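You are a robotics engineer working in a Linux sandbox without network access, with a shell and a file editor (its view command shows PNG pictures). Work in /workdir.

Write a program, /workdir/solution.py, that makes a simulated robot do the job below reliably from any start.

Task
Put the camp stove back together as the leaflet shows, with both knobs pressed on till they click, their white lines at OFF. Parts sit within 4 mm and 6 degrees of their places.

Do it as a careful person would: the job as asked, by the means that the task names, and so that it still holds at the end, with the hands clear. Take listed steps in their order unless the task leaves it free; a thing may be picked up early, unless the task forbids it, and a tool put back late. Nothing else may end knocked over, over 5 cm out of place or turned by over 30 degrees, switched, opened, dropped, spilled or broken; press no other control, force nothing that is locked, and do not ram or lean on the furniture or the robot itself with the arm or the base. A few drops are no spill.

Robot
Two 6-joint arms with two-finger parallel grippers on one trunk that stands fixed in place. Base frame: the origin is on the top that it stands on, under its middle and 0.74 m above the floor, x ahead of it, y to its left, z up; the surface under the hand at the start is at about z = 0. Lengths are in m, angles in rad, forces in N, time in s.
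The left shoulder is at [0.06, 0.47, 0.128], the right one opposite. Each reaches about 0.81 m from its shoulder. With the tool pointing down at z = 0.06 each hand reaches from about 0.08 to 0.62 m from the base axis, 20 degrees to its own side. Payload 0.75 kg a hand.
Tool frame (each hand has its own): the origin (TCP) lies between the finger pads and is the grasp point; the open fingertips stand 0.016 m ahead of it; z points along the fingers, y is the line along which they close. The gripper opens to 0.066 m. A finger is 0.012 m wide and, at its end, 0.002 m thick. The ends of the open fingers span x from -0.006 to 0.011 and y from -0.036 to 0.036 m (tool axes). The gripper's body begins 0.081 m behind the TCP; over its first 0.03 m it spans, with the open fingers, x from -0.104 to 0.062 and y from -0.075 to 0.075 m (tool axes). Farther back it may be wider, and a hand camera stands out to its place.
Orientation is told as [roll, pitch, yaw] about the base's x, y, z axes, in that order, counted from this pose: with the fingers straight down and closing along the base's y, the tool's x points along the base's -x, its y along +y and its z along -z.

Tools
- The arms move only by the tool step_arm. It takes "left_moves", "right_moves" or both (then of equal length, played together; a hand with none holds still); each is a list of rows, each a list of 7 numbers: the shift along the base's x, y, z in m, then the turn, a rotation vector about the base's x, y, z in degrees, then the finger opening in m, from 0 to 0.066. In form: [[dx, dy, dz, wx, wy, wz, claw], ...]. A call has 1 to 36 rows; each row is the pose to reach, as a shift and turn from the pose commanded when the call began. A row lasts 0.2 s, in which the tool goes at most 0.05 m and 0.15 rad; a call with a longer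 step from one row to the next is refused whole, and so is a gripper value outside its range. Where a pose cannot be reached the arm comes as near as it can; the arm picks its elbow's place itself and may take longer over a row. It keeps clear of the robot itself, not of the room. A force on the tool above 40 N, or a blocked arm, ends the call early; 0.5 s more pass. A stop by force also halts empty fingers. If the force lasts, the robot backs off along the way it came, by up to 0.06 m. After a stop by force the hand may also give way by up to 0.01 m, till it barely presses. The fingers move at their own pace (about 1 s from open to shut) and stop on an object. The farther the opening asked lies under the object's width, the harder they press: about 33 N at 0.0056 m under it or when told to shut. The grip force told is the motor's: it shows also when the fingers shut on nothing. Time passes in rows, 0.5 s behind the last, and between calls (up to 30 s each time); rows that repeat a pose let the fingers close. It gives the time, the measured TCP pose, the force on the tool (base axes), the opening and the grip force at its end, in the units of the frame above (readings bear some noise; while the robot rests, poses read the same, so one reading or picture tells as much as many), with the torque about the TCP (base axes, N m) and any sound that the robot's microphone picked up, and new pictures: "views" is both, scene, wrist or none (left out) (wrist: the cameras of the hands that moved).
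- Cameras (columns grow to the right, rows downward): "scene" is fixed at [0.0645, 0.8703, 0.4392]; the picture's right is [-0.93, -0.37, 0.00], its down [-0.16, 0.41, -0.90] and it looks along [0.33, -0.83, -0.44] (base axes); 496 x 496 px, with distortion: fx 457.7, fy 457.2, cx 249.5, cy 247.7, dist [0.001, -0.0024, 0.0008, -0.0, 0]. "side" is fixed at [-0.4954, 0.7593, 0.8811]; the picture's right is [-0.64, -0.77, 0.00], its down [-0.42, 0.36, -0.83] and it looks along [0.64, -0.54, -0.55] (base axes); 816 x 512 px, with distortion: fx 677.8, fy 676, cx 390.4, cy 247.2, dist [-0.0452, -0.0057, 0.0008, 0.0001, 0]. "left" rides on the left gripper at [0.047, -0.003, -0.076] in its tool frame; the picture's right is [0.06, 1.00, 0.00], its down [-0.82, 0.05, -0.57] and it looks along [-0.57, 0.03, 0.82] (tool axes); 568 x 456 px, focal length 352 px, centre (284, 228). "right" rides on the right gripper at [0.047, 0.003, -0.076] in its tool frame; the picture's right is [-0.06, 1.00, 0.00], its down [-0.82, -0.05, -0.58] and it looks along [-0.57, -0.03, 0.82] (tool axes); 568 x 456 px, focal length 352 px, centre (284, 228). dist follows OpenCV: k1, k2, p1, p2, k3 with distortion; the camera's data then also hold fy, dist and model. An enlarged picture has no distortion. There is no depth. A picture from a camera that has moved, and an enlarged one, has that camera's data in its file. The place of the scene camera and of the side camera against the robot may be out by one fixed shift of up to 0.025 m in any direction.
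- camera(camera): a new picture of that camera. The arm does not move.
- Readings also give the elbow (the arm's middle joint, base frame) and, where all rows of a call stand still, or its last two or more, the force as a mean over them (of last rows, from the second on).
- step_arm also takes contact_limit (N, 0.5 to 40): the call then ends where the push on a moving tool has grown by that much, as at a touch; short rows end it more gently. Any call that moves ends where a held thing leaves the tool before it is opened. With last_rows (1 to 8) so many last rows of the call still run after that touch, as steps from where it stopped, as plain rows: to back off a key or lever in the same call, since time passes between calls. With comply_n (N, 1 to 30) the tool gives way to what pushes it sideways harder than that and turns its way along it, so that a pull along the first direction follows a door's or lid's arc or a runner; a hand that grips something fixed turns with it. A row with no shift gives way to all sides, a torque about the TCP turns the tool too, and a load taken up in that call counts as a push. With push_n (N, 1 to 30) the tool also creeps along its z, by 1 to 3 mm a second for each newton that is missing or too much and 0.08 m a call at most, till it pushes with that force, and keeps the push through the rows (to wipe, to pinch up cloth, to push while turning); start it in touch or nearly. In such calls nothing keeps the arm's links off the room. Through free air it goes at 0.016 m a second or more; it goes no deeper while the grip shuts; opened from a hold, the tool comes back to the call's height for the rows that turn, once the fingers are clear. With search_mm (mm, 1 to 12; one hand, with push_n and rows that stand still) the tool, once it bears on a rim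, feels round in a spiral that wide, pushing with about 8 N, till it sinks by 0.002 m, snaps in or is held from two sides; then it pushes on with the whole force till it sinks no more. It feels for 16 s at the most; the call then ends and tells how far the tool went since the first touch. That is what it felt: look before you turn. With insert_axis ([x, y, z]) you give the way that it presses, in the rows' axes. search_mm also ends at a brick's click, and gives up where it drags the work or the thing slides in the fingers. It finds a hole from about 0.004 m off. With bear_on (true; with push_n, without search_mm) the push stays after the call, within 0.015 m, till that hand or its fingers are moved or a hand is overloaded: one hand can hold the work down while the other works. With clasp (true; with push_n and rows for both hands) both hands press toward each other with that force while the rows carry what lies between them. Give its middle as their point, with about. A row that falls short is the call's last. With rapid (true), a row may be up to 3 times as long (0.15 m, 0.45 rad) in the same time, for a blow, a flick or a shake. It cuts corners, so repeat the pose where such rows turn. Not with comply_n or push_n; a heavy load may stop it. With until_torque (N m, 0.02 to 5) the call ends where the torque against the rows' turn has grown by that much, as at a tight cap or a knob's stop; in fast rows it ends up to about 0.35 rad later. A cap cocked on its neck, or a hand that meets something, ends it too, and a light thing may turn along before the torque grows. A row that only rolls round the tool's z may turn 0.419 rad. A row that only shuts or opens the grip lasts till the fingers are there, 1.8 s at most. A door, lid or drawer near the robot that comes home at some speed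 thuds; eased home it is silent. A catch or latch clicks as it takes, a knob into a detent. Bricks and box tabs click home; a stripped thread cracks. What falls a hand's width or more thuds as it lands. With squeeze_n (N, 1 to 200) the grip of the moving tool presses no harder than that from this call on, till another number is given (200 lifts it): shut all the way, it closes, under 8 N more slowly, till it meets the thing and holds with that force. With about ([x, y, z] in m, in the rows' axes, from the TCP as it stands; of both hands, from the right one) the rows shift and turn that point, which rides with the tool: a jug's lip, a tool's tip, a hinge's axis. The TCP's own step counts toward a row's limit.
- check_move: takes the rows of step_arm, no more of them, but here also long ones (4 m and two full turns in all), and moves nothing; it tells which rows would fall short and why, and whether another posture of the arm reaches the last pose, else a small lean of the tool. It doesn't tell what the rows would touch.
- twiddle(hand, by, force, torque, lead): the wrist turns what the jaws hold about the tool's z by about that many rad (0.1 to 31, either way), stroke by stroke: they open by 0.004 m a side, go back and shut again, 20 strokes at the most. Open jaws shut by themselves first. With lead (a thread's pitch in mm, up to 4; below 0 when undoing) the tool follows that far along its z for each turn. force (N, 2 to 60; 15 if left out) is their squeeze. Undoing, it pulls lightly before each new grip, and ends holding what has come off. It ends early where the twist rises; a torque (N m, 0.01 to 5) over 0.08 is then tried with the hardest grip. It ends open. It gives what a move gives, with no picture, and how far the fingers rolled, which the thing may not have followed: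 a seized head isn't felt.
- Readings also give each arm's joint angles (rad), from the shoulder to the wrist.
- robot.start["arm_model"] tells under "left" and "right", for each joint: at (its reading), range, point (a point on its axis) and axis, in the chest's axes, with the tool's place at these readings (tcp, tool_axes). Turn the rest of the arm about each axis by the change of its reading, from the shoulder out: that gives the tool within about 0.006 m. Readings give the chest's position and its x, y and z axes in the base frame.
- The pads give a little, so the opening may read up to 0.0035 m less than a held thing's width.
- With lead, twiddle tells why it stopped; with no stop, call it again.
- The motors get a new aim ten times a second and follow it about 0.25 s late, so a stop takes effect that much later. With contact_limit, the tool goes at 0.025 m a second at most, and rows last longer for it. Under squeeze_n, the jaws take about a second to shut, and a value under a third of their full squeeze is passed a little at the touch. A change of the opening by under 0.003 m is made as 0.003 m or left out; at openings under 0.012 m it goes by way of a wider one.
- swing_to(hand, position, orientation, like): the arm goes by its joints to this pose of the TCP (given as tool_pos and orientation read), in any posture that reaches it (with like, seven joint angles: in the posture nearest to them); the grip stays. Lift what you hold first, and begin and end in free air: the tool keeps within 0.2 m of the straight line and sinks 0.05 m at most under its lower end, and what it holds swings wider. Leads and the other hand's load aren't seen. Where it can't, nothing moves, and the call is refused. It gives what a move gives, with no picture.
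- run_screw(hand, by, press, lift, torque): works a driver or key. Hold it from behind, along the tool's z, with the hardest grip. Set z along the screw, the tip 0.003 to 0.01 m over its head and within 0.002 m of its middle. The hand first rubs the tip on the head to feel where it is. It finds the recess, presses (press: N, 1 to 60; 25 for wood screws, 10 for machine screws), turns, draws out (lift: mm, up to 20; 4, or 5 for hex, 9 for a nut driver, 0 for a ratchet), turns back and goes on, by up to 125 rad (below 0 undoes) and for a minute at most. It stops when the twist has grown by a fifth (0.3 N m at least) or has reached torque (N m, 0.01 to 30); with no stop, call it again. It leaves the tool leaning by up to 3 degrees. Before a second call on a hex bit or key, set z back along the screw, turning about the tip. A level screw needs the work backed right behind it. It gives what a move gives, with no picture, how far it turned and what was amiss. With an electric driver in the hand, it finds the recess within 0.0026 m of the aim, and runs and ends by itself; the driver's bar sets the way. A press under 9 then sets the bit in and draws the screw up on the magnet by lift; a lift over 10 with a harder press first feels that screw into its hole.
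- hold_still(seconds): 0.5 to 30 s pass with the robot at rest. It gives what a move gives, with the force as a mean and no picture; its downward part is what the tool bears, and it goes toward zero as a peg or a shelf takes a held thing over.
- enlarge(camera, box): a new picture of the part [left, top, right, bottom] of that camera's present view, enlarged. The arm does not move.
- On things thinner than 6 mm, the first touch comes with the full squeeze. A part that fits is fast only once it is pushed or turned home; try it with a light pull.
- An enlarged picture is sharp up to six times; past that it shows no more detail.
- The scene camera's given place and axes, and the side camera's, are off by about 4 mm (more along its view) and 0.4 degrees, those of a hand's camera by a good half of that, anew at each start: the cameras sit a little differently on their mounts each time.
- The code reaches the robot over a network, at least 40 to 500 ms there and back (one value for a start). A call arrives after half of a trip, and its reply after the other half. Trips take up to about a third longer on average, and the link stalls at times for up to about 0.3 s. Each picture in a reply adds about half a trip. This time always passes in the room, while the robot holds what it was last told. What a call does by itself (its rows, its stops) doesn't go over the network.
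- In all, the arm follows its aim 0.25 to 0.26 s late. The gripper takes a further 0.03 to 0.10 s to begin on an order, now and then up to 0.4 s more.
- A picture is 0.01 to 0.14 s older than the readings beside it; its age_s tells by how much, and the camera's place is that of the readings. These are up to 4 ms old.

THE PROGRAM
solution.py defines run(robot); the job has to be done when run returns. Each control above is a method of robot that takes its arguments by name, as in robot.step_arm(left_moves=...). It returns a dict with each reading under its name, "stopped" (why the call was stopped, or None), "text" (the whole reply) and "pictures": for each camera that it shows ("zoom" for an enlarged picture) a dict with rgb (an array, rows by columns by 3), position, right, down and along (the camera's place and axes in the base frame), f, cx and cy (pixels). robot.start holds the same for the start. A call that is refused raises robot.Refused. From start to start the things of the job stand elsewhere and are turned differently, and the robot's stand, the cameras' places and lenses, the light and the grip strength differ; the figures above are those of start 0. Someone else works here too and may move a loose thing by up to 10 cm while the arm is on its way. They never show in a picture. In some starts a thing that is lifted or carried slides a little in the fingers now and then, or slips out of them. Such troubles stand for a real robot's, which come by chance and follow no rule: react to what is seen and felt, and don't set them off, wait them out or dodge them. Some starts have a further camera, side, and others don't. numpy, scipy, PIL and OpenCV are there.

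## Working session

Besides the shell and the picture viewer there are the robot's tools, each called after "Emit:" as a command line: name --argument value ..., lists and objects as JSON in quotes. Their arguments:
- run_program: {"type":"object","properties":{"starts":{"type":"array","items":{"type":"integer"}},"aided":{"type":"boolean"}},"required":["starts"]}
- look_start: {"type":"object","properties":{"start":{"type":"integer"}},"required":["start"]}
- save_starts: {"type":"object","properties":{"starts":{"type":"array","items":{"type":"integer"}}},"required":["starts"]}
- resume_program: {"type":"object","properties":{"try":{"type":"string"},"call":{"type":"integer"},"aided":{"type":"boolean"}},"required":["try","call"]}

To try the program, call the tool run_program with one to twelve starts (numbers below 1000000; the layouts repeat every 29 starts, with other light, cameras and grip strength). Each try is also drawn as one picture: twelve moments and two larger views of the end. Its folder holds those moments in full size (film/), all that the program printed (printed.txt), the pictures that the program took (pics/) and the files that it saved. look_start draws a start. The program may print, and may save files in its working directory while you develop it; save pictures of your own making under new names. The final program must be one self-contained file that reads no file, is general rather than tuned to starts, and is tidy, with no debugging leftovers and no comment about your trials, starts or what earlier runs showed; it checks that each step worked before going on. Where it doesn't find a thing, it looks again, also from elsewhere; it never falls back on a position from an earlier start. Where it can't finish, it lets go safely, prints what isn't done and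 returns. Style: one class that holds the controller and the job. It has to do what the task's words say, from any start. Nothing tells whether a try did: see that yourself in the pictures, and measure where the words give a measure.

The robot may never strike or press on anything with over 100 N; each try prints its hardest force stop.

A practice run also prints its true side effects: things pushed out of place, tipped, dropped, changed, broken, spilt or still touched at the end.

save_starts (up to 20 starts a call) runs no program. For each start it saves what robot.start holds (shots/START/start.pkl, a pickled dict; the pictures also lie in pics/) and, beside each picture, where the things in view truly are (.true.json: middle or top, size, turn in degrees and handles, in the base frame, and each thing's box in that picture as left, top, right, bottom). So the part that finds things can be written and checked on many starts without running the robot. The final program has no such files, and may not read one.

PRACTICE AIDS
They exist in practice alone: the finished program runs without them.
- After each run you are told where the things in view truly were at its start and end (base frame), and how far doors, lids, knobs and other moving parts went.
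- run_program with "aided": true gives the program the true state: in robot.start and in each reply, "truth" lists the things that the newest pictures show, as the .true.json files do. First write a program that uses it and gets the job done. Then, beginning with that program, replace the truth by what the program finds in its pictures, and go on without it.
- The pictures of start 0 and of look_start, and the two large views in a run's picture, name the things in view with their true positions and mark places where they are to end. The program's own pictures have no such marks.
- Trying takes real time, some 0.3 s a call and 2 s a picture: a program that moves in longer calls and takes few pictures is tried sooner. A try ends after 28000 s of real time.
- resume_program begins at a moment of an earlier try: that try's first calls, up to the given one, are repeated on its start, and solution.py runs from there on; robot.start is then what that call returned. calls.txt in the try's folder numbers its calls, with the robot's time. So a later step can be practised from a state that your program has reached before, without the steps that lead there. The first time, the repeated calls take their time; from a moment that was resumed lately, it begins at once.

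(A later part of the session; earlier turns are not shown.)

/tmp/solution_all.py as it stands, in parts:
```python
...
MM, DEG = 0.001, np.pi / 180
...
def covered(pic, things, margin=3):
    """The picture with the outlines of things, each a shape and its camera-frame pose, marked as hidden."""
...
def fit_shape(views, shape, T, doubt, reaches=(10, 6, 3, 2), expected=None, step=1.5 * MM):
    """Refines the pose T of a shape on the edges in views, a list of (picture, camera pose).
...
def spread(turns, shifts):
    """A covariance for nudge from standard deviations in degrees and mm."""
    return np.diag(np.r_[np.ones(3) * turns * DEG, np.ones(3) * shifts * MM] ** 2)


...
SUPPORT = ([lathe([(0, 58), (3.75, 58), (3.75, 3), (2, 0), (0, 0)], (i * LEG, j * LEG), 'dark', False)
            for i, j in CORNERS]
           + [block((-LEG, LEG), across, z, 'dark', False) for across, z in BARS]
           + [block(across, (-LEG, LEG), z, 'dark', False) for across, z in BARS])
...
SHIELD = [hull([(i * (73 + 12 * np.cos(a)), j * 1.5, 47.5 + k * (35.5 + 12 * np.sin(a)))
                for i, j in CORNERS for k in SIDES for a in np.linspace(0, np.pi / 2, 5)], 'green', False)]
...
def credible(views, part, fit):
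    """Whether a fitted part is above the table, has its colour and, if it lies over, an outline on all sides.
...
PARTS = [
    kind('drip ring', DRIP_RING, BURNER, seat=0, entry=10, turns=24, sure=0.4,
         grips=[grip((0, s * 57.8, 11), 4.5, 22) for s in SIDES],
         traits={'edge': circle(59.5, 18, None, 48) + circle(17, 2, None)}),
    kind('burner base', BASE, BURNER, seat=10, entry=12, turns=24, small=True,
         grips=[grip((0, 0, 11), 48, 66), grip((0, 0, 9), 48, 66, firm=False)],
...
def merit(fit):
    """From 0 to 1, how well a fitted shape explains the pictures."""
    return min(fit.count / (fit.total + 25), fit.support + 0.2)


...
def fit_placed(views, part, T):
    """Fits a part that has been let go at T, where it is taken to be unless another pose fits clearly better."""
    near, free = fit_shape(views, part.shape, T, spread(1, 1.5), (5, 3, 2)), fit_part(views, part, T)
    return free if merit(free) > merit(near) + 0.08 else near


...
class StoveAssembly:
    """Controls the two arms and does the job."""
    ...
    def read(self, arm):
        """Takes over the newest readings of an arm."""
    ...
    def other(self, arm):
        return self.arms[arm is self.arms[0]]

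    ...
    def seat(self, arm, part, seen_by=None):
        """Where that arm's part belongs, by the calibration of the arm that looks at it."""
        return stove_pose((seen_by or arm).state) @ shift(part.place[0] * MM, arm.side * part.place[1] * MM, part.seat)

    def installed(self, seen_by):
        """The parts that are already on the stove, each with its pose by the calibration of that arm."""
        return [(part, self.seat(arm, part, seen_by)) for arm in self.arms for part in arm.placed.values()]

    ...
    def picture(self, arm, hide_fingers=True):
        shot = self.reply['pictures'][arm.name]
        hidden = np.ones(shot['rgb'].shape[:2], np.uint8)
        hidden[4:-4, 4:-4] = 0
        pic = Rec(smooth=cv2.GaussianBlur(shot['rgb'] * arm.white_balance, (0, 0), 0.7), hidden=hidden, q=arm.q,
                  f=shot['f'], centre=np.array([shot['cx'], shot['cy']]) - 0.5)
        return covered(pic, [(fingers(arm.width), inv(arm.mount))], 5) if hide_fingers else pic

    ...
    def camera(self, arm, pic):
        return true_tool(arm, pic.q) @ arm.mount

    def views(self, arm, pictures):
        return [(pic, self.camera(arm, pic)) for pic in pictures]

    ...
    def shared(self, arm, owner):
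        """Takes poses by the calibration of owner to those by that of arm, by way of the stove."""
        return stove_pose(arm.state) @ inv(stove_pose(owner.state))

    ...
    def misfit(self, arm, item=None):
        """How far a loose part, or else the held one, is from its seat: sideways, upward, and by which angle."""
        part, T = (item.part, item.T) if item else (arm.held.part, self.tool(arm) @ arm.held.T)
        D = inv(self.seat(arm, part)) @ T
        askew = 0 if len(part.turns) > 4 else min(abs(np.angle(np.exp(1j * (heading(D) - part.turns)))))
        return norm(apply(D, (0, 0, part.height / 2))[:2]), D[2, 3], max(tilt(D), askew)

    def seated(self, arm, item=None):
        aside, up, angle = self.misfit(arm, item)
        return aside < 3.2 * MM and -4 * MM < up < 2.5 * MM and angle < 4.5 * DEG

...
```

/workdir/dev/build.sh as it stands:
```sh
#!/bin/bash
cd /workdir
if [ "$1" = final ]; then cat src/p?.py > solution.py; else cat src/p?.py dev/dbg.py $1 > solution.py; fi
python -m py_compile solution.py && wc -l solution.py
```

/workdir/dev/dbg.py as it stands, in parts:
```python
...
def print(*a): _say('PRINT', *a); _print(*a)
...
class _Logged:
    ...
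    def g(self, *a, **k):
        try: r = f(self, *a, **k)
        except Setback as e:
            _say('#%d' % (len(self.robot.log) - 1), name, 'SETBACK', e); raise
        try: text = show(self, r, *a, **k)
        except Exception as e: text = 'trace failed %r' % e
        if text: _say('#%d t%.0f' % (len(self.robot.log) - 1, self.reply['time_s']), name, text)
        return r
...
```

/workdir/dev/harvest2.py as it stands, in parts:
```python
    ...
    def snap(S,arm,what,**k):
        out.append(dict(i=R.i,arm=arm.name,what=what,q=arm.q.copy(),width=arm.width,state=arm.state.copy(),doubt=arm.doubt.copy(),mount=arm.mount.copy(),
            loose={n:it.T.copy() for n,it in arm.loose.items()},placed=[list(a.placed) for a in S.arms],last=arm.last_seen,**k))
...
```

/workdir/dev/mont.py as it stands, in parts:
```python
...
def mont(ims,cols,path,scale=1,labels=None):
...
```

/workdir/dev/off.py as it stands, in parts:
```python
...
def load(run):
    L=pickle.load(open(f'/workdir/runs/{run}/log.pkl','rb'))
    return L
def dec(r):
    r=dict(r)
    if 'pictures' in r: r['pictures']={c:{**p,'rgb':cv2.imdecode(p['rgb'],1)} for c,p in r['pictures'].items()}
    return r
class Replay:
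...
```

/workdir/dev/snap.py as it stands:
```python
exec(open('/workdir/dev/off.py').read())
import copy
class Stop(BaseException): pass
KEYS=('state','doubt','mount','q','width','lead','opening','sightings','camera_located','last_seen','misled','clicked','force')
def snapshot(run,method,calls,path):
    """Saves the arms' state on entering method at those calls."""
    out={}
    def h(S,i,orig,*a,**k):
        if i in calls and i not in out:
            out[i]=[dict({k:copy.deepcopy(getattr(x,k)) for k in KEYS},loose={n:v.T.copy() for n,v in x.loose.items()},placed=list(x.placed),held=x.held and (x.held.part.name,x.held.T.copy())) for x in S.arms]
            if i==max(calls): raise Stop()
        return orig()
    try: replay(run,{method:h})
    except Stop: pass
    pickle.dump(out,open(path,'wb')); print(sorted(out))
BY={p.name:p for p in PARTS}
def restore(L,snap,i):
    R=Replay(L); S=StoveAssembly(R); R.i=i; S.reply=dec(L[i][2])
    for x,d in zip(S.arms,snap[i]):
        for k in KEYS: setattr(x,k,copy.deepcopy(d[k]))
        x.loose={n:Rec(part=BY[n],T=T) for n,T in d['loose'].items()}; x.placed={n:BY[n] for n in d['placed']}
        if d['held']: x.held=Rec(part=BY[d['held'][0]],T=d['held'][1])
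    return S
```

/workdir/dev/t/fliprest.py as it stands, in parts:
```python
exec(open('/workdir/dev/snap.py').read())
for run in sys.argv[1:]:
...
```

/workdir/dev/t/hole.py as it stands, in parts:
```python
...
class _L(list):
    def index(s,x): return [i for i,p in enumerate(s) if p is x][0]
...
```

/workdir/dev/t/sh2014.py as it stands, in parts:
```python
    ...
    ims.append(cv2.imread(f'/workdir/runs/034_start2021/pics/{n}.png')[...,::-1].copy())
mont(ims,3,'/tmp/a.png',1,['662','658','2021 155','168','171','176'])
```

Emit:
run_program --starts '[2014,2021,2022,2024,2025,2026]'

```text
start 2014: the program ran to its end; ended at 686 s after 580 calls; force stops 0; side effects: none; picture: runs/036_start2014/film.png
truly, at the start (base frame, m): steel drip ring middle [0.258, 0.283, 0.017], turned -156.0 degrees; grey burner base middle [0.231, 0.427, 0.017], turned 116.0 degrees; brass flame ring middle [0.35, 0.427, 0.019], turned -86.0 degrees; black burner disc middle [0.43, 0.433, 0.018], turned -86.0 degrees; black pan support middle [0.494, 0.307, 0.042], turned -86.0 degrees; green wind shield middle [0.603, 0.355, 0.056], turned 4.0 degrees; steel drip ring middle [0.314, -0.359, 0.017], turned -90.0 degrees; grey burner base middle [0.226, -0.482, 0.016], turned -178.0 degrees; brass flame ring middle [0.349, -0.494, 0.019], turned -90.0 degrees; black burner disc middle [0.432, -0.54, 0.012], turned 132.0 degrees; black pan support middle [0.484, -0.364, 0.042], turned -90.0 degrees; green wind shield middle [0.596, -0.404, 0.056], turned 0.0 degrees; red gas knob middle [0.531, 0.429, 0.021], turned 143.0 degrees; red gas knob middle [0.551, -0.493, 0.021], turned 165.0 degrees; green camp stove middle [0.374, -0.039, 0.048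], turned -90.0 degrees; left stove parts board middle [0.431, 0.343, 0.017], turned -86.0 degrees
truly, at the end (base frame, m): steel drip ring middle [0.401, 0.059, 0.069], turned -161.0 degrees; grey burner base middle [0.402, 0.059, 0.08], turned 170.0 degrees; brass flame ring middle [0.402, 0.06, 0.092], turned -117.0 degrees; black burner disc middle [0.402, 0.059, 0.102], turned -76.0 degrees; black pan support middle [0.402, 0.06, 0.094], turned -180.0 degrees; green wind shield middle [0.393, 0.154, 0.108], turned 90.0 degrees; steel drip ring middle [0.401, -0.138, 0.069], turned -71.0 degrees; grey burner base middle [0.401, -0.137, 0.08], turned -174.0 degrees; brass flame ring middle [0.401, -0.137, 0.092], turned -33.0 degrees; black burner disc middle [0.402, -0.137, 0.102], turned 84.0 degrees; black pan support middle [0.403, -0.136, 0.094], turned -90.0 degrees; green wind shield middle [0.395, -0.232, 0.108], turned -90.0 degrees; red gas knob middle [0.279, 0.059, 0.073], turned -89.0 degrees; red gas knob middle [0.279, -0.137, 0.073], turned -90.0 degrees; left stove parts board middle [0.434, 0.343, 0.017], turned -86.0 degrees; right stove parts board middle [0.426, -0.404, 0.017], turned -90.0 degrees
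Setback with the right wind shield: it is not where it was
The stove is assembled.

start 2021: the program ran to its end; ended at 589 s after 457 calls; force stops 0; side effects: none; picture: runs/036_start2021/film.png
truly, at the start (base frame, m): steel drip ring middle [0.202, 0.315, 0.017], turned 106.0 degrees; grey burner base middle [0.215, 0.491, 0.018], turned 13.0 degrees; brass flame ring middle [0.299, 0.466, 0.019], turned -90.0 degrees; black burner disc middle [0.379, 0.466, 0.018], turned -90.0 degrees; black pan support middle [0.434, 0.336, 0.042], turned -90.0 degrees; green wind shield middle [0.546, 0.376, 0.056], turned 0.0 degrees; steel drip ring middle [0.282, -0.299, 0.017], turned -94.0 degrees; grey burner base middle [0.091, -0.196, 0.01], turned 179.0 degrees; brass flame ring middle [0.253, -0.445, 0.017], turned 55.0 degrees; black burner disc middle [0.388, -0.442, 0.018], turned -94.0 degrees; black pan support middle [0.451, -0.316, 0.042], turned -94.0 degrees; green wind shield middle [0.56, -0.363, 0.056], turned -4.0 degrees; red gas knob middle [0.459, 0.466, 0.021], turned -90.0 degrees; red gas knob middle [0.46, -0.476, 0.021], turned 16.0 degrees; green camp stove middle [0.324, 0.011, 0.048], turned -90.0 degrees; left stove parts board middle [0.374, 0.376, 0.017], turned -90.0 degrees
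truly, at the end (base frame, m): steel drip ring middle [0.351, 0.11, 0.069], turned 95.0 degrees; grey burner base middle [0.352, 0.11, 0.08], turned -45.0 degrees; brass flame ring middle [0.351, 0.11, 0.092], turned -141.0 degrees; black burner disc middle [0.352, 0.11, 0.102], turned 144.0 degrees; black pan support middle [0.351, 0.11, 0.094], turned 180.0 degrees; green wind shield middle [0.343, 0.205, 0.108], turned 90.0 degrees; steel drip ring middle [0.352, -0.086, 0.069], turned -72.0 degrees; grey burner base middle [0.351, -0.087, 0.08], turned 70.0 degrees; brass flame ring middle [0.352, -0.088, 0.092], turned 99.0 degrees; black burner disc middle [0.351, -0.087, 0.102], turned -113.0 degrees; black pan support middle [0.351, -0.088, 0.094], turned 0.0 degrees; green wind shield middle [0.343, -0.183, 0.108], turned -90.0 degrees; red gas knob middle [0.229, 0.109, 0.073], turned -91.0 degrees; red gas knob middle [0.229, -0.087, 0.073], turned -90.0 degrees; left stove parts board middle [0.379, 0.376, 0.017], turned -90.0 degrees; right stove parts board middle [0.394, -0.351, 0.017], turned -94.0 degrees
Setback with the right pan support: it slipped out of the fingers
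The stove is assembled.

start 2022: the program ran to its end; ended at 763 s after 471 calls; force stops 0; side effects: none; picture: runs/036_start2022/film.png
truly, at the start (base frame, m): steel drip ring middle [0.294, 0.306, 0.017], turned 142.0 degrees; grey burner base middle [0.163, 0.362, 0.01], turned 64.0 degrees; brass flame ring middle [0.361, 0.427, 0.019], turned -92.0 degrees; black burner disc middle [0.441, 0.424, 0.018], turned -92.0 degrees; black pan support middle [0.491, 0.292, 0.042], turned -92.0 degrees; green wind shield middle [0.604, 0.327, 0.056], turned -2.0 degrees; steel drip ring middle [0.33, -0.358, 0.017], turned -96.0 degrees; grey burner base middle [0.115, -0.298, 0.01], turned -44.0 degrees; brass flame ring middle [0.35, -0.496, 0.019], turned -96.0 degrees; black burner disc middle [0.429, -0.505, 0.018], turned -96.0 degrees; black pan support middle [0.498, -0.382, 0.042], turned -96.0 degrees; green wind shield middle [0.605, -0.435, 0.056], turned -6.0 degrees; red gas knob middle [0.542, 0.401, 0.021], turned 47.0 degrees; red gas knob middle [0.501, -0.487, 0.021], turned 157.0 degrees; green camp stove middle [0.374, -0.039, 0.048], turned -90.0 degrees; left stove parts board middle [0.432, 0.334, 0.017], turned -92.0 degrees
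truly, at the end (base frame, m): steel drip ring middle [0.401, 0.06, 0.069], turned 109.0 degrees; grey burner base middle [0.402, 0.06, 0.08], turned 134.0 degrees; brass flame ring middle [0.402, 0.06, 0.092], turned -134.0 degrees; black burner disc middle [0.401, 0.059, 0.102], turned -72.0 degrees; black pan support middle [0.401, 0.06, 0.094], turned -180.0 degrees; green wind shield middle [0.393, 0.155, 0.108], turned 90.0 degrees; steel drip ring middle [0.402, -0.138, 0.069], turned -82.0 degrees; grey burner base middle [0.401, -0.137, 0.08], turned -76.0 degrees; brass flame ring middle [0.401, -0.137, 0.092], turned -41.0 degrees; black burner disc middle [0.4, -0.137, 0.102], turned -114.0 degrees; black pan support middle [0.401, -0.136, 0.094], turned -90.0 degrees; green wind shield middle [0.393, -0.231, 0.108], turned -90.0 degrees; red gas knob middle [0.279, 0.059, 0.073], turned -91.0 degrees; red gas knob middle [0.279, -0.137, 0.073], turned -90.0 degrees; left stove parts board middle [0.436, 0.334, 0.017], turned -92.0 degrees; right stove parts board middle [0.439, -0.416, 0.017], turned -97.0 degrees
Setback with the left drip ring: it is not where it was
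The stove is assembled.

start 2024: the program ran to its end; ended at 621 s after 450 calls; force stops 0; side effects: none; picture: runs/036_start2024/film.png
truly, at the start (base frame, m): steel drip ring middle [0.251, 0.288, 0.017], turned -159.0 degrees; grey burner base middle [0.205, 0.429, 0.01], turned 172.0 degrees; brass flame ring middle [0.365, 0.433, 0.019], turned -91.0 degrees; black burner disc middle [0.445, 0.432, 0.018], turned -91.0 degrees; black pan support middle [0.482, 0.28, 0.042], turned -92.0 degrees; green wind shield middle [0.611, 0.339, 0.056], turned -1.0 degrees; steel drip ring middle [0.327, -0.359, 0.017], turned -92.0 degrees; grey burner base middle [0.131, -0.291, 0.01], turned -50.0 degrees; brass flame ring middle [0.357, -0.495, 0.019], turned -92.0 degrees; black burner disc middle [0.437, -0.498, 0.018], turned -92.0 degrees; black pan support middle [0.497, -0.37, 0.042], turned -92.0 degrees; green wind shield middle [0.607, -0.415, 0.056], turned -2.0 degrees; red gas knob middle [0.525, 0.43, 0.021], turned -91.0 degrees; red gas knob middle [0.512, -0.487, 0.021], turned -169.0 degrees; green camp stove middle [0.374, -0.039, 0.048], turned -90.0 degrees; stove leaflet middle [0.636, -0.024, 0.133], turned -87.0 degrees
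truly, at the end (base frame, m): steel drip ring middle [0.402, 0.06, 0.069], turned -162.0 degrees; grey burner base middle [0.401, 0.059, 0.08], turned 59.0 degrees; brass flame ring middle [0.401, 0.06, 0.092], turned -128.0 degrees; black burner disc middle [0.401, 0.059, 0.102], turned -71.0 degrees; black pan support middle [0.402, 0.06, 0.094], turned -180.0 degrees; green wind shield middle [0.394, 0.154, 0.108], turned 90.0 degrees; steel drip ring middle [0.401, -0.137, 0.069], turned -76.0 degrees; grey burner base middle [0.402, -0.137, 0.08], turned -68.0 degrees; brass flame ring middle [0.402, -0.137, 0.092], turned -44.0 degrees; black burner disc middle [0.402, -0.138, 0.102], turned 29.0 degrees; black pan support middle [0.402, -0.136, 0.094], turned -90.0 degrees; green wind shield middle [0.394, -0.233, 0.108], turned -90.0 degrees; red gas knob middle [0.279, 0.059, 0.073], turned -90.0 degrees; red gas knob middle [0.279, -0.137, 0.073], turned -90.0 degrees; left stove parts board middle [0.438, 0.342, 0.017], turned -91.0 degrees; right stove parts board middle [0.435, -0.408, 0.017], turned -92.0 degrees
Setback with the right pan support: it is not where it was
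The stove is assembled.

start 2025: the program ran to its end; ended at 571 s after 458 calls; force stops 0; side effects: none; picture: runs/036_start2025/film.png
truly, at the start (base frame, m): steel drip ring middle [0.34, 0.29, 0.017], turned -85.0 degrees; grey burner base middle [0.171, 0.321, 0.01], turned -136.0 degrees; brass flame ring middle [0.364, 0.428, 0.019], turned -85.0 degrees; black burner disc middle [0.444, 0.434, 0.018], turned -85.0 degrees; black pan support middle [0.509, 0.309, 0.042], turned -85.0 degrees; green wind shield middle [0.618, 0.358, 0.056], turned 5.0 degrees; steel drip ring middle [0.348, -0.368, 0.017], turned -99.0 degrees; grey burner base middle [0.283, -0.495, 0.018], turned -99.0 degrees; brass flame ring middle [0.363, -0.507, 0.019], turned -99.0 degrees; black burner disc middle [0.442, -0.519, 0.018], turned -99.0 degrees; black pan support middle [0.515, -0.398, 0.042], turned -99.0 degrees; green wind shield middle [0.62, -0.454, 0.056], turned -9.0 degrees; red gas knob middle [0.521, 0.43, 0.021], turned 165.0 degrees; red gas knob middle [0.514, -0.509, 0.021], turned -88.0 degrees; green camp stove middle [0.374, -0.039, 0.048], turned -90.0 degrees; left stove parts board middle [0.446, 0.344, 0.017], turned -85.0 degrees
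truly, at the end (base frame, m): steel drip ring middle [0.401, 0.06, 0.069], turned -101.0 degrees; grey burner base middle [0.402, 0.059, 0.08], turned -120.0 degrees; brass flame ring middle [0.402, 0.059, 0.092], turned -125.0 degrees; black burner disc middle [0.401, 0.059, 0.102], turned -64.0 degrees; black pan support middle [0.402, 0.06, 0.094], turned -180.0 degrees; green wind shield middle [0.393, 0.155, 0.108], turned 90.0 degrees; steel drip ring middle [0.401, -0.137, 0.069], turned -72.0 degrees; grey burner base middle [0.402, -0.137, 0.08], turned -40.0 degrees; brass flame ring middle [0.401, -0.137, 0.092], turned -45.0 degrees; black burner disc middle [0.401, -0.138, 0.102], turned -116.0 degrees; black pan support middle [0.401, -0.138, 0.094], turned -90.0 degrees; green wind shield middle [0.393, -0.233, 0.108], turned -90.0 degrees; red gas knob middle [0.279, 0.059, 0.073], turned -90.0 degrees; red gas knob middle [0.279, -0.137, 0.073], turned -90.0 degrees; left stove parts board middle [0.449, 0.345, 0.017], turned -85.0 degrees; right stove parts board middle [0.453, -0.429, 0.017], turned -99.0 degrees
The stove is assembled.

start 2026: the program ran to its end; ended at 618 s after 509 calls; force stops 0; side effects: none; picture: runs/036_start2026/film.png
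truly, at the start (base frame, m): steel drip ring middle [0.337, 0.318, 0.017], turned 107.0 degrees; grey burner base middle [0.168, 0.369, 0.01], turned -43.0 degrees; brass flame ring middle [0.286, 0.481, 0.017], turned -138.0 degrees; black burner disc middle [0.428, 0.463, 0.018], turned -88.0 degrees; black pan support middle [0.504, 0.326, 0.042], turned -82.0 degrees; green wind shield middle [0.598, 0.379, 0.056], turned 2.0 degrees; steel drip ring middle [0.314, -0.309, 0.017], turned -90.0 degrees; grey burner base middle [0.214, -0.414, 0.014], turned 56.0 degrees; brass flame ring middle [0.307, -0.455, 0.017], turned -46.0 degrees; black burner disc middle [0.429, -0.444, 0.018], turned -90.0 degrees; black pan support middle [0.484, -0.314, 0.042], turned -90.0 degrees; green wind shield middle [0.596, -0.354, 0.056], turned 0.0 degrees; red gas knob middle [0.508, 0.466, 0.021], turned -88.0 degrees; red gas knob middle [0.544, -0.492, 0.017], turned -143.0 degrees; green camp stove middle [0.374, 0.011, 0.048], turned -90.0 degrees; stove leaflet middle [0.631, 0.01, 0.133], turned -89.0 degrees
truly, at the end (base frame, m): steel drip ring middle [0.401, 0.109, 0.069], turned 83.0 degrees; grey burner base middle [0.402, 0.109, 0.08], turned -42.0 degrees; brass flame ring middle [0.401, 0.109, 0.092], turned 178.0 degrees; black burner disc middle [0.402, 0.109, 0.102], turned -88.0 degrees; black pan support middle [0.401, 0.109, 0.094], turned -180.0 degrees; green wind shield middle [0.393, 0.204, 0.108], turned 90.0 degrees; steel drip ring middle [0.401, -0.087, 0.069], turned -59.0 degrees; grey burner base middle [0.402, -0.087, 0.08], turned 165.0 degrees; brass flame ring middle [0.402, -0.087, 0.092], turned -5.0 degrees; black burner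 disc middle [0.401, -0.087, 0.102], turned -111.0 degrees; black pan support middle [0.401, -0.088, 0.094], turned 0.0 degrees; green wind shield middle [0.394, -0.183, 0.108], turned -90.0 degrees; red gas knob middle [0.279, 0.109, 0.073], turned -89.0 degrees; red gas knob middle [0.279, -0.087, 0.073], turned -89.0 degrees; left stove parts board middle [0.432, 0.373, 0.017], turned -88.0 degrees; right stove parts board middle [0.427, -0.354, 0.017], turned -90.0 degrees
The stove is assembled.
```

```bash
cd /workdir && dev/build.sh final && grep -B6 -A8 "wind shield: it is not" runs/036_start2014/trace.txt | cut -c1-170; cat > dev/t/review.py <<'E'
exec(open('/workdir/dev/snap.py').read())
for run in sys.argv[1:]:
    L=load(run); S=StoveAssembly(Replay(L)); ims=[]
    for n,f in enumerate(sorted(glob.glob(f'/workdir/runs/{run}/review*.pkl'))):
        i=int(f.split('review')[-1][:-4]); S.reply=dec(L[i][2])
        for a,d in zip(S.arms,pickle.load(open(f,'rb'))):
            vars(a).update(d); a.placed=dict(BY)
        pics=[S.picture(a) for a in S.arms]; row=''
        for part in PARTS[-3:]:
            for arm in S.arms:
                del arm.placed[part.name]; T=S.seat(arm,part); views=[]
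                for w in (arm,S.other(arm)):
                    pic=pics[S.arms.index(w)]
                    pic=covered(pic,[(p.shape,inv(S.camera(w,pic))@P) for p,P in S.installed(w) if part.shape is not SUPPORT or p.shape in (SHIELD,)])
                    views.append((pic,S.shared(arm,w)@S.camera(w,pic)))
                f=fit_shape(views,part.shape,T,spread(1,1.5),(5,3,2)); g=fit_placed(views,part,T)
                it=Rec(part=part,T=g.T); a,u,an=S.misfit(arm,it)
                row+=' | %.2f %s%s%s %.1f %.1f %.0f'%(merit(g),'=' if merit(f)==merit(g) else '*','c' if credible(views,part,g) else '!','s' if S.seated(arm,it) else 'X',a/MM,u/MM,an/DEG)
                arm.placed[part.name]=part
        print(run[-4:],n,row,flush=True); ims+=[p.smooth.clip(0,255).astype(np.uint8) for p in pics]
    mont(ims,4,'/tmp/a.png',.7,[str(k//2) for k in range(12)])
E
export OMP_NUM_THREADS=1 OPENBLAS_NUM_THREADS=1
(python dev/t/review.py 036_start2014 036_start2021 036_start2022 > /tmp/p1.txt 2>&1 & python dev/t/review.py 036_start2024 036_start2025 036_start2026 > /tmp/p2.txt 2>&1; wait); cat /tmp/p1.txt /tmp/p2.txt | sort -k2,2 -s
```

```text
1578 solution.py
#494 t584 measure_held True seen++ m0.89 w2.2 rot[ 0.  20.3  0. ] pos[-33.5   0.  -82.5] off rot[0.6 0.8 0. ] pos[ 1.1 -1.4 27.8]
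#498 t588 approach short -1.4 aside 0.5
#500 t590 measure_held True seen++ m0.79 w2.2 rot[ 0.  19.7  0. ] pos[-32.7   0.  -82.3] off rot[ 0.2 -0.5 -0.1] pos[ 0.1 -0.6 -1.4]
#506 t599 install DONE left wind shield
#508 t602 search right wind shield [ 594.7 -402.1    6. ] tilt 0 head 90
#508 inspect SETBACK it is not where it was
PRINT Setback with the right wind shield: it is not where it was
#514 t608 inspect [ 595.5 -402.5    6.5] tilt 0 head 90
#514 t608 plan right wind shield w3 lean -10 pick 90 place 0
#517 t614 refit m0.65 [ 602.3 -394.2    3. ] tilt 4 head 90
#524 t620 approach short 0.2 aside 0.7
#528 t628 measure_held True seen++ m0.91 w2.2 rot[ 0.  10.7  0. ] pos[-23.8   0.  -83. ] off rot[-3.3  1.4 -0. ] pos[-8.9 -4.4 70.6]
#532 t632 approach short 0.7 aside 0.7
#533 t632 measure_held True seen++ m0.90 w2.2 rot[ 0.  10.6  0. ] pos[-23.6   0.  -83.2] off rot[ 0.6 -0.5  0.2] pos[-0.1  0.8 45.3]
#538 t637 approach short -5.3 aside 3.2
2014 0  | 0.73 =cs 0.8 -1.2 0 | 0.76 =cs 1.1 -1.3 0 | 0.66 =cs 0.1 0.5 0 | 0.72 =cs 0.2 -1.1 0 | 0.57 =!s 0.6 -1.4 0 | 0.50 *!s 1.6 1.4 2
2021 0  | 0.73 =cs 1.0 -1.6 0 | 0.76 =cs 1.0 -1.4 0 | 0.67 =cs 0.1 -0.8 1 | 0.74 =cs 0.6 -1.4 0 | 0.78 *cX 1.0 -7.1 8 | 0.84 *cX 6.4 -7.2 3
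2022 0  | 0.70 =cs 1.0 -1.9 0 | 0.76 =cs 0.9 -1.8 0 | 0.64 =cs 0.1 -0.3 0 | 0.69 =cs 0.4 -1.7 0 | 0.71 *cX 6.7 -5.4 3 | 0.41 *!s 0.9 -0.2 3
2024 0  | 0.72 =cs 0.7 -1.6 0 | 0.78 =cs 1.2 -1.5 0 | 0.69 =cs 0.0 0.3 0 | 0.73 =cs 0.5 -1.6 0 | 0.50 =!s 1.4 -1.5 2 | 0.55 =!s 0.8 0.2 1
2025 0  | 0.69 =cs 0.6 -1.5 0 | 0.70 =cs 1.5 -1.2 0 | 0.75 =cs 0.5 -0.4 0 | 0.69 =cs 0.6 -1.4 1 | 0.49 =!s 0.3 -1.4 1 | 0.54 =!s 0.4 -0.1 0
2026 0  | 0.73 =cs 1.2 -1.3 0 | 0.76 =cs 1.3 -1.2 0 | 0.75 =cs 0.3 -1.5 1 | 0.75 =cs 0.4 -0.4 0 | 0.76 *cX 6.8 1.0 8 | 0.71 =cs 0.6 -0.7 0
2014 1  | 0.72 =cs 0.6 -1.3 0 | 0.75 =cs 1.0 -1.2 0 | 0.83 =cs 0.1 0.1 1 | 0.80 =cs 0.1 -0.1 1 | 0.63 =cs 0.7 -0.5 0 | 0.77 =cs 0.7 0.5 1
2021 1  | 0.70 =cs 1.3 -1.9 0 | 0.71 =cs 1.1 -1.7 0 | 0.66 =cs 0.2 -0.3 0 | 0.45 =!s 0.1 -0.1 0 | 0.55 =!s 1.8 -1.1 0 | 0.71 =cs 0.5 -2.2 0
2022 1  | 0.72 =cs 1.1 -1.7 0 | 0.75 =cs 0.9 -1.7 0 | 0.82 =cs 0.2 -0.3 1 | 0.76 =cs 0.3 -0.4 0 | 0.64 *cX 6.8 -9.0 9 | 0.78 *cX 3.3 1.1 3
2024 1  | 0.74 =cs 0.5 -1.4 0 | 0.80 =cs 1.1 -1.4 0 | 0.81 =cs 0.2 0.1 1 | 0.79 =cs 0.3 -0.3 0 | 0.62 *cX 4.1 -10.1 12 | 0.73 =cs 0.5 0.4 0
2025 1  | 0.72 =cs 0.5 -1.3 0 | 0.75 =cs 1.4 -1.4 0 | 0.79 =cs 0.9 -1.0 1 | 0.75 =cs 0.2 0.5 1 | 0.54 =!s 0.2 -0.7 0 | 0.76 =cs 0.6 -0.4 0
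2026 1  | 0.73 =cs 1.3 -1.6 0 | 0.71 =cs 1.3 -1.4 0 | 0.74 =cs 0.5 -0.1 1 | 0.84 =cs 0.2 -0.1 1 | 0.57 *cX 7.8 -11.1 5 | 0.79 =cs 0.6 -0.6 0
2014 2  | 0.70 =cs 0.9 -1.3 0 | 0.74 =cs 1.4 -1.3 0 | 0.84 =cs 0.3 0.2 0 | 0.82 =cs 0.2 -0.0 0 | 0.60 =cs 0.3 -0.3 1 | 0.47 =!s 2.7 -0.8 1
2021 2  | 0.69 =cs 0.6 -1.8 0 | 0.66 =cs 1.1 -1.6 0 | 0.68 =cs 0.1 -0.3 1 | 0.73 =cs 1.0 -1.8 0 | 0.69 =cs 1.3 -2.0 0 | 0.60 *cX 9.6 -1.1 9
2022 2  | 0.70 =cs 1.3 -1.4 0 | 0.75 =cs 1.1 -1.4 0 | 0.79 =cs 0.2 0.0 1 | 0.80 =cs 0.4 -0.2 0 | 0.62 =cs 1.6 -2.1 1 | 0.51 =cs 1.1 -0.8 0
2024 2  | 0.70 =cs 0.5 -1.5 0 | 0.77 =cs 1.1 -1.5 0 | 0.83 =cs 0.2 -0.0 0 | 0.83 =cs 0.2 -0.2 0 | 0.52 =cs 1.0 -0.5 2 | 0.52 =!s 1.1 -0.6 0
2025 2  | 0.71 =cs 0.9 -1.3 0 | 0.76 =cs 1.1 -1.4 0 | 0.82 =cs 0.3 0.1 0 | 0.74 =cs 0.2 -0.0 1 | 0.53 =cs 1.4 -1.3 1 | 0.48 =cs 0.3 -0.3 0
2026 2  | 0.71 =cs 1.0 -1.2 0 | 0.69 =cs 1.3 -1.1 0 | 0.80 =cs 0.3 0.3 0 | 0.77 =cs 0.1 0.3 0 | 0.55 =cs 0.3 -0.2 0 | 0.61 *cX 4.4 4.0 13
2014 3  | 0.71 =cs 0.5 -1.5 0 | 0.75 =cs 0.8 -1.5 0 | 0.00 =!s 0.0 0.0 0 | 0.73 =cs 0.3 -0.7 1 | 0.69 =cs 1.1 -1.6 1 | 0.68 =cs 1.4 -1.5 2
2021 3  | 0.67 =cs 1.4 -1.3 0 | 0.71 =cs 1.2 -1.5 0 | 0.55 *cX 1.7 3.1 180 | 0.46 *!X 3.5 -0.8 177 | 0.55 *!X 3.5 1.3 4 | 0.75 =cs 1.0 -1.3 1
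2022 3  | 0.69 =cs 1.3 -1.5 0 | 0.74 =cs 1.4 -1.4 0 | 0.47 *!X 6.4 3.5 129 | 0.58 =cs 0.3 -0.7 0 | 0.62 =cs 0.4 -1.7 0 | 0.69 =cs 1.0 0.9 2
2024 3  | 0.70 =cs 0.5 -1.6 0 | 0.77 =cs 0.8 -1.3 0 | 0.00 =!s 0.0 0.0 0 | 0.73 =cs 0.3 -0.6 1 | 0.71 =cs 2.0 -2.1 1 | 0.72 =cs 0.9 1.1 0
2025 3  | 0.70 =cs 0.4 -1.6 0 | 0.77 =cs 1.7 -1.4 0 | 0.00 =!s 0.0 0.0 0 | 0.73 =cs 0.5 -1.1 0 | 0.64 =cs 0.4 -2.1 1 | 0.71 =cs 1.4 1.7 0
2026 3  | 0.69 =cs 1.2 -1.5 0 | 0.70 =cs 1.2 -1.3 0 | 0.53 *cX 1.4 2.1 163 | 0.60 =cs 0.2 0.0 0 | 0.63 =cs 1.0 -0.8 0 | 0.72 =cs 1.2 -1.8 1
2014 4  | 0.73 =cs 0.7 -1.5 0 | 0.74 =cs 1.1 -1.5 0 | 0.79 =cs 0.2 -0.2 0 | 0.82 =cs 0.3 -0.3 0 | 0.76 =cs 0.2 -1.7 1 | 0.66 =cs 1.3 -1.1 2
2021 4  | 0.75 =cs 1.1 -1.9 0 | 0.74 =cs 1.2 -1.9 0 | 0.73 =cs 0.1 -2.1 1 | 0.76 =cs 0.5 -1.8 0 | 0.79 =cs 1.2 -0.7 1 | 0.80 =cs 0.9 -2.3 1
2022 4  | 0.70 =cs 1.0 -1.8 0 | 0.71 =cs 1.1 -1.5 0 | 0.73 =cs 0.4 -1.0 0 | 0.80 =cs 0.3 -0.5 0 | 0.69 =cs 1.3 -3.0 1 | 0.62 =cs 0.4 -1.8 2
2024 4  | 0.74 =cs 0.5 -1.7 0 | 0.78 =cs 1.0 -1.7 0 | 0.79 =cs 0.3 -0.3 0 | 0.78 =cs 0.1 -0.4 0 | 0.73 =cs 0.7 -2.2 3 | 0.67 =cs 0.4 -1.1 1
2025 4  | 0.74 =cs 0.7 -1.4 0 | 0.75 =cs 1.5 -1.2 0 | 0.79 =cs 0.2 -0.2 0 | 0.77 =cs 0.6 -1.5 0 | 0.77 =cs 1.4 -2.1 1 | 0.58 =cs 1.6 -1.0 1
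2026 4  | 0.75 =cs 1.0 -1.4 0 | 0.72 =cs 1.1 -1.5 0 | 0.80 =cs 0.4 -0.1 0 | 0.76 =cs 0.3 -0.4 0 | 0.75 =cs 0.4 -1.0 0 | 0.70 *cs 0.6 -1.5 0
2014 5  | 0.70 =cs 0.9 -1.3 0 | 0.75 =cs 1.5 -1.8 0 | 0.00 =!s 0.0 0.0 0 | 0.73 =cs 1.1 -1.4 0 | 0.57 =!s 1.4 -1.8 0 | 0.62 *cX 3.1 -16.1 13
2021 5  | 0.75 =cs 1.0 -1.2 0 | 0.73 =cs 1.1 -1.1 0 | 0.35 =cs 0.7 0.4 0 | 0.72 =cs 1.1 0.1 0 | 0.71 =cs 1.5 -1.4 1 | 0.64 =cs 1.1 -2.7 0
2022 5  | 0.64 =cs 0.9 -1.4 0 | 0.72 =cs 1.2 -1.4 0 | 0.00 =!s 0.0 0.0 0 | 0.60 =cs 0.6 -0.9 0 | 0.55 =!s 1.0 -1.9 0 | 0.63 *cs 2.0 -3.0 3
2024 5  | 0.64 =cs 0.4 -1.7 0 | 0.76 =cs 1.2 -1.7 0 | 0.35 =!s 0.3 0.2 0 | 0.70 =cs 1.1 -1.3 0 | 0.61 =cs 2.5 -3.3 1 | 0.73 *cX 6.5 -14.6 10
2025 5  | 0.71 =cs 0.3 -1.4 0 | 0.75 =cs 1.2 -1.6 0 | 0.48 =cs 0.6 0.5 0 | 0.70 =cs 1.1 -1.3 0 | 0.63 =cs 1.0 -1.8 0 | 0.59 =!s 1.1 -0.5 1
2026 5  | 0.65 =cs 1.3 -1.0 0 | 0.65 =cs 1.2 -1.1 0 | 0.65 =cs 0.5 -0.5 0 | 0.58 =cs 0.6 0.3 0 | 0.68 =cs 1.4 -2.4 0 | 0.68 =cs 0.5 -2.0 0
```

View /tmp/a.png

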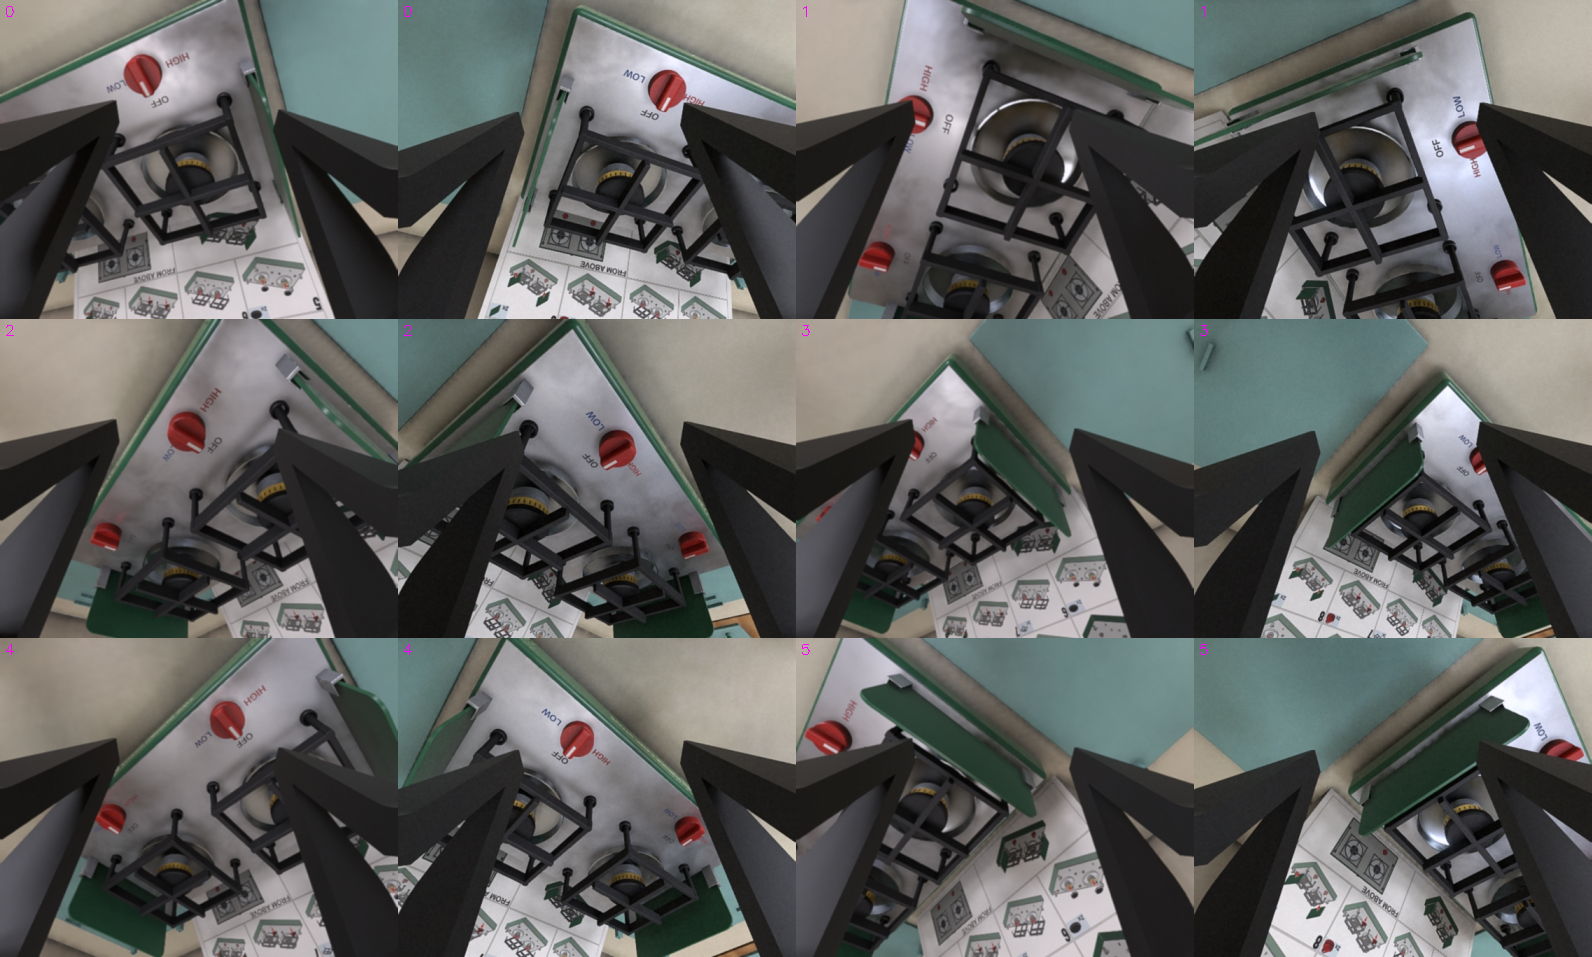

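```bash
cd /workdir; wc -l solution.py src/*.py; grep -n "    def " src/p4.py; cat dev/t/review.py
```

```text
  1578 solution.py
   296 src/p1.py
   193 src/p2.py
   229 src/p3.py
   860 src/p4.py
  3156 total
35:    def __init__(self, robot):
41:    def new_arm(self, name, side):
60:    def read(self, arm):
69:    def other(self, arm):
72:    def tool(self, arm):
75:    def seat(self, arm, part, seen_by=None):
79:    def installed(self, seen_by):
85:    def commands(self, arm, path):
89:        def command(q):
101:    def drive(self, paths, views='none', **options):
127:    def joints(self, arm, T, q=None):
133:    def straight(self, arm, goal):
142:    def sweep(self, arm, q, end):
156:    def within_reach(self, arm, T):
168:    def raised(self, arm, q, height, inward=0):
178:    def route(self, arm, goal):
187:        def spare(T):
205:    def travel(self, *goals):
209:    def glide(self, arm, goal):
212:    def step(self, arm, point, move, rot):
227:    def approach(self, arm, goal, point, way):
230:        def errors():
246:    def set_fingers(self, arm, opening):
250:    def let_go(self, arm):
259:    def lookout(self, arm, bearing, reach, height, lean, twist):
266:    def lookout_at(self, arm, point, distance, lean):
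272:    def park(self, *arms):
277:    def own_room(self, arm, T, outline):
284:    def room(self, arm, opening=None, without=None):
293:        def clearance(T):
306:    def picture(self, arm, hide_fingers=True):
314:    def look(self, *arms):
319:    def camera(self, arm, pic):
322:    def views(self, arm, pictures):
325:    def locate_camera(self, arm):
332:    def expect(self, arm, pic):
338:    def learn(self, arm, pic, T):
346:    def sight_stove(self, arm, pic):
369:    def shared(self, arm, owner):
373:    def find_stove(self, arm, pic):
389:    def calibrate(self):
407:    def search(self, arm, part, views, lost=False):
414:        def allowed(places, level):
422:        def fit_at(group, T, thorough=False):
451:    def survey(self):
463:    def locate(self, arm, part):
482:    def forget(self, arm, item):
485:    def inspect(self, arm, item):
507:    def refit(self, arm, item):
518:    def stove_views(self, arm, watchers):
530:    def measure_held(self, arm, watchers):
551:    def observe(self, arm, part, watchers, T):
558:    def misfit(self, arm, item=None):
565:    def seated(self, arm, item=None):
571:    def cheapest(self, arm, options, room):
573:        def strain(poses):
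589:    def way_out(self, arm, item):
597:    def pick_poses(self, arm, item, stance, hold):
606:    def place_poses(self, part, T, hold):
610:    def rests(self, arm, part, hold, lean, lying):
626:    def plan(self, arm, item):
635:        def at_pick(poses):
639:        def at_seat(poses):
666:    def visit(self, arm, item):
677:    def pick(self, arm, item):
703:    def sink(self, arm, goal):
710:    def press_on(self, arm):
719:    def insert(self, arm, watchers, goal):
742:    def place(self, arm):
768:    def set_down(self, arm, T):
778:    def put_back(self, arm):
784:    def covers(self, arm, part, stuck):
794:    def stand_aside(self, arm, support):
800:        def freedom(T):
812:    def recover(self, arm):
820:    def install(self, arm, part):
843:    def run(self):
exec(open('/workdir/dev/snap.py').read())
for run in sys.argv[1:]:
    L=load(run); S=StoveAssembly(Replay(L)); ims=[]
    for n,f in enumerate(sorted(glob.glob(f'/workdir/runs/{run}/review*.pkl'))):
        i=int(f.split('review')[-1][:-4]); S.reply=dec(L[i][2])
        for a,d in zip(S.arms,pickle.load(open(f,'rb'))):
            vars(a).update(d); a.placed=dict(BY)
        pics=[S.picture(a) for a in S.arms]; row=''
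        for part in PARTS[-3:]:
            for arm in S.arms:
                del arm.placed[part.name]; T=S.seat(arm,part); views=[]
                for w in (arm,S.other(arm)):
                    pic=pics[S.arms.index(w)]
                    pic=covered(pic,[(p.shape,inv(S.camera(w,pic))@P) for p,P in S.installed(w) if part.shape is not SUPPORT or p.shape in (SHIELD,)])
                    views.append((pic,S.shared(arm,w)@S.camera(w,pic)))
                f=fit_shape(views,part.shape,T,spread(1,1.5),(5,3,2)); g=fit_placed(views,part,T)
                it=Rec(part=part,T=g.T); a,u,an=S.misfit(arm,it)
                row+=' | %.2f %s%s%s %.1f %.1f %.0f'%(merit(g),'=' if merit(f)==merit(g) else '*','c' if credible(views,part,g) else '!','s' if S.seated(arm,it) else 'X',a/MM,u/MM,an/DEG)
                arm.placed[part.name]=part
        print(run[-4:],n,row,flush=True); ims+=[p.smooth.clip(0,255).astype(np.uint8) for p in pics]
    mont(ims,4,'/tmp/a.png',.7,[str(k//2) for k in range(12)])
```

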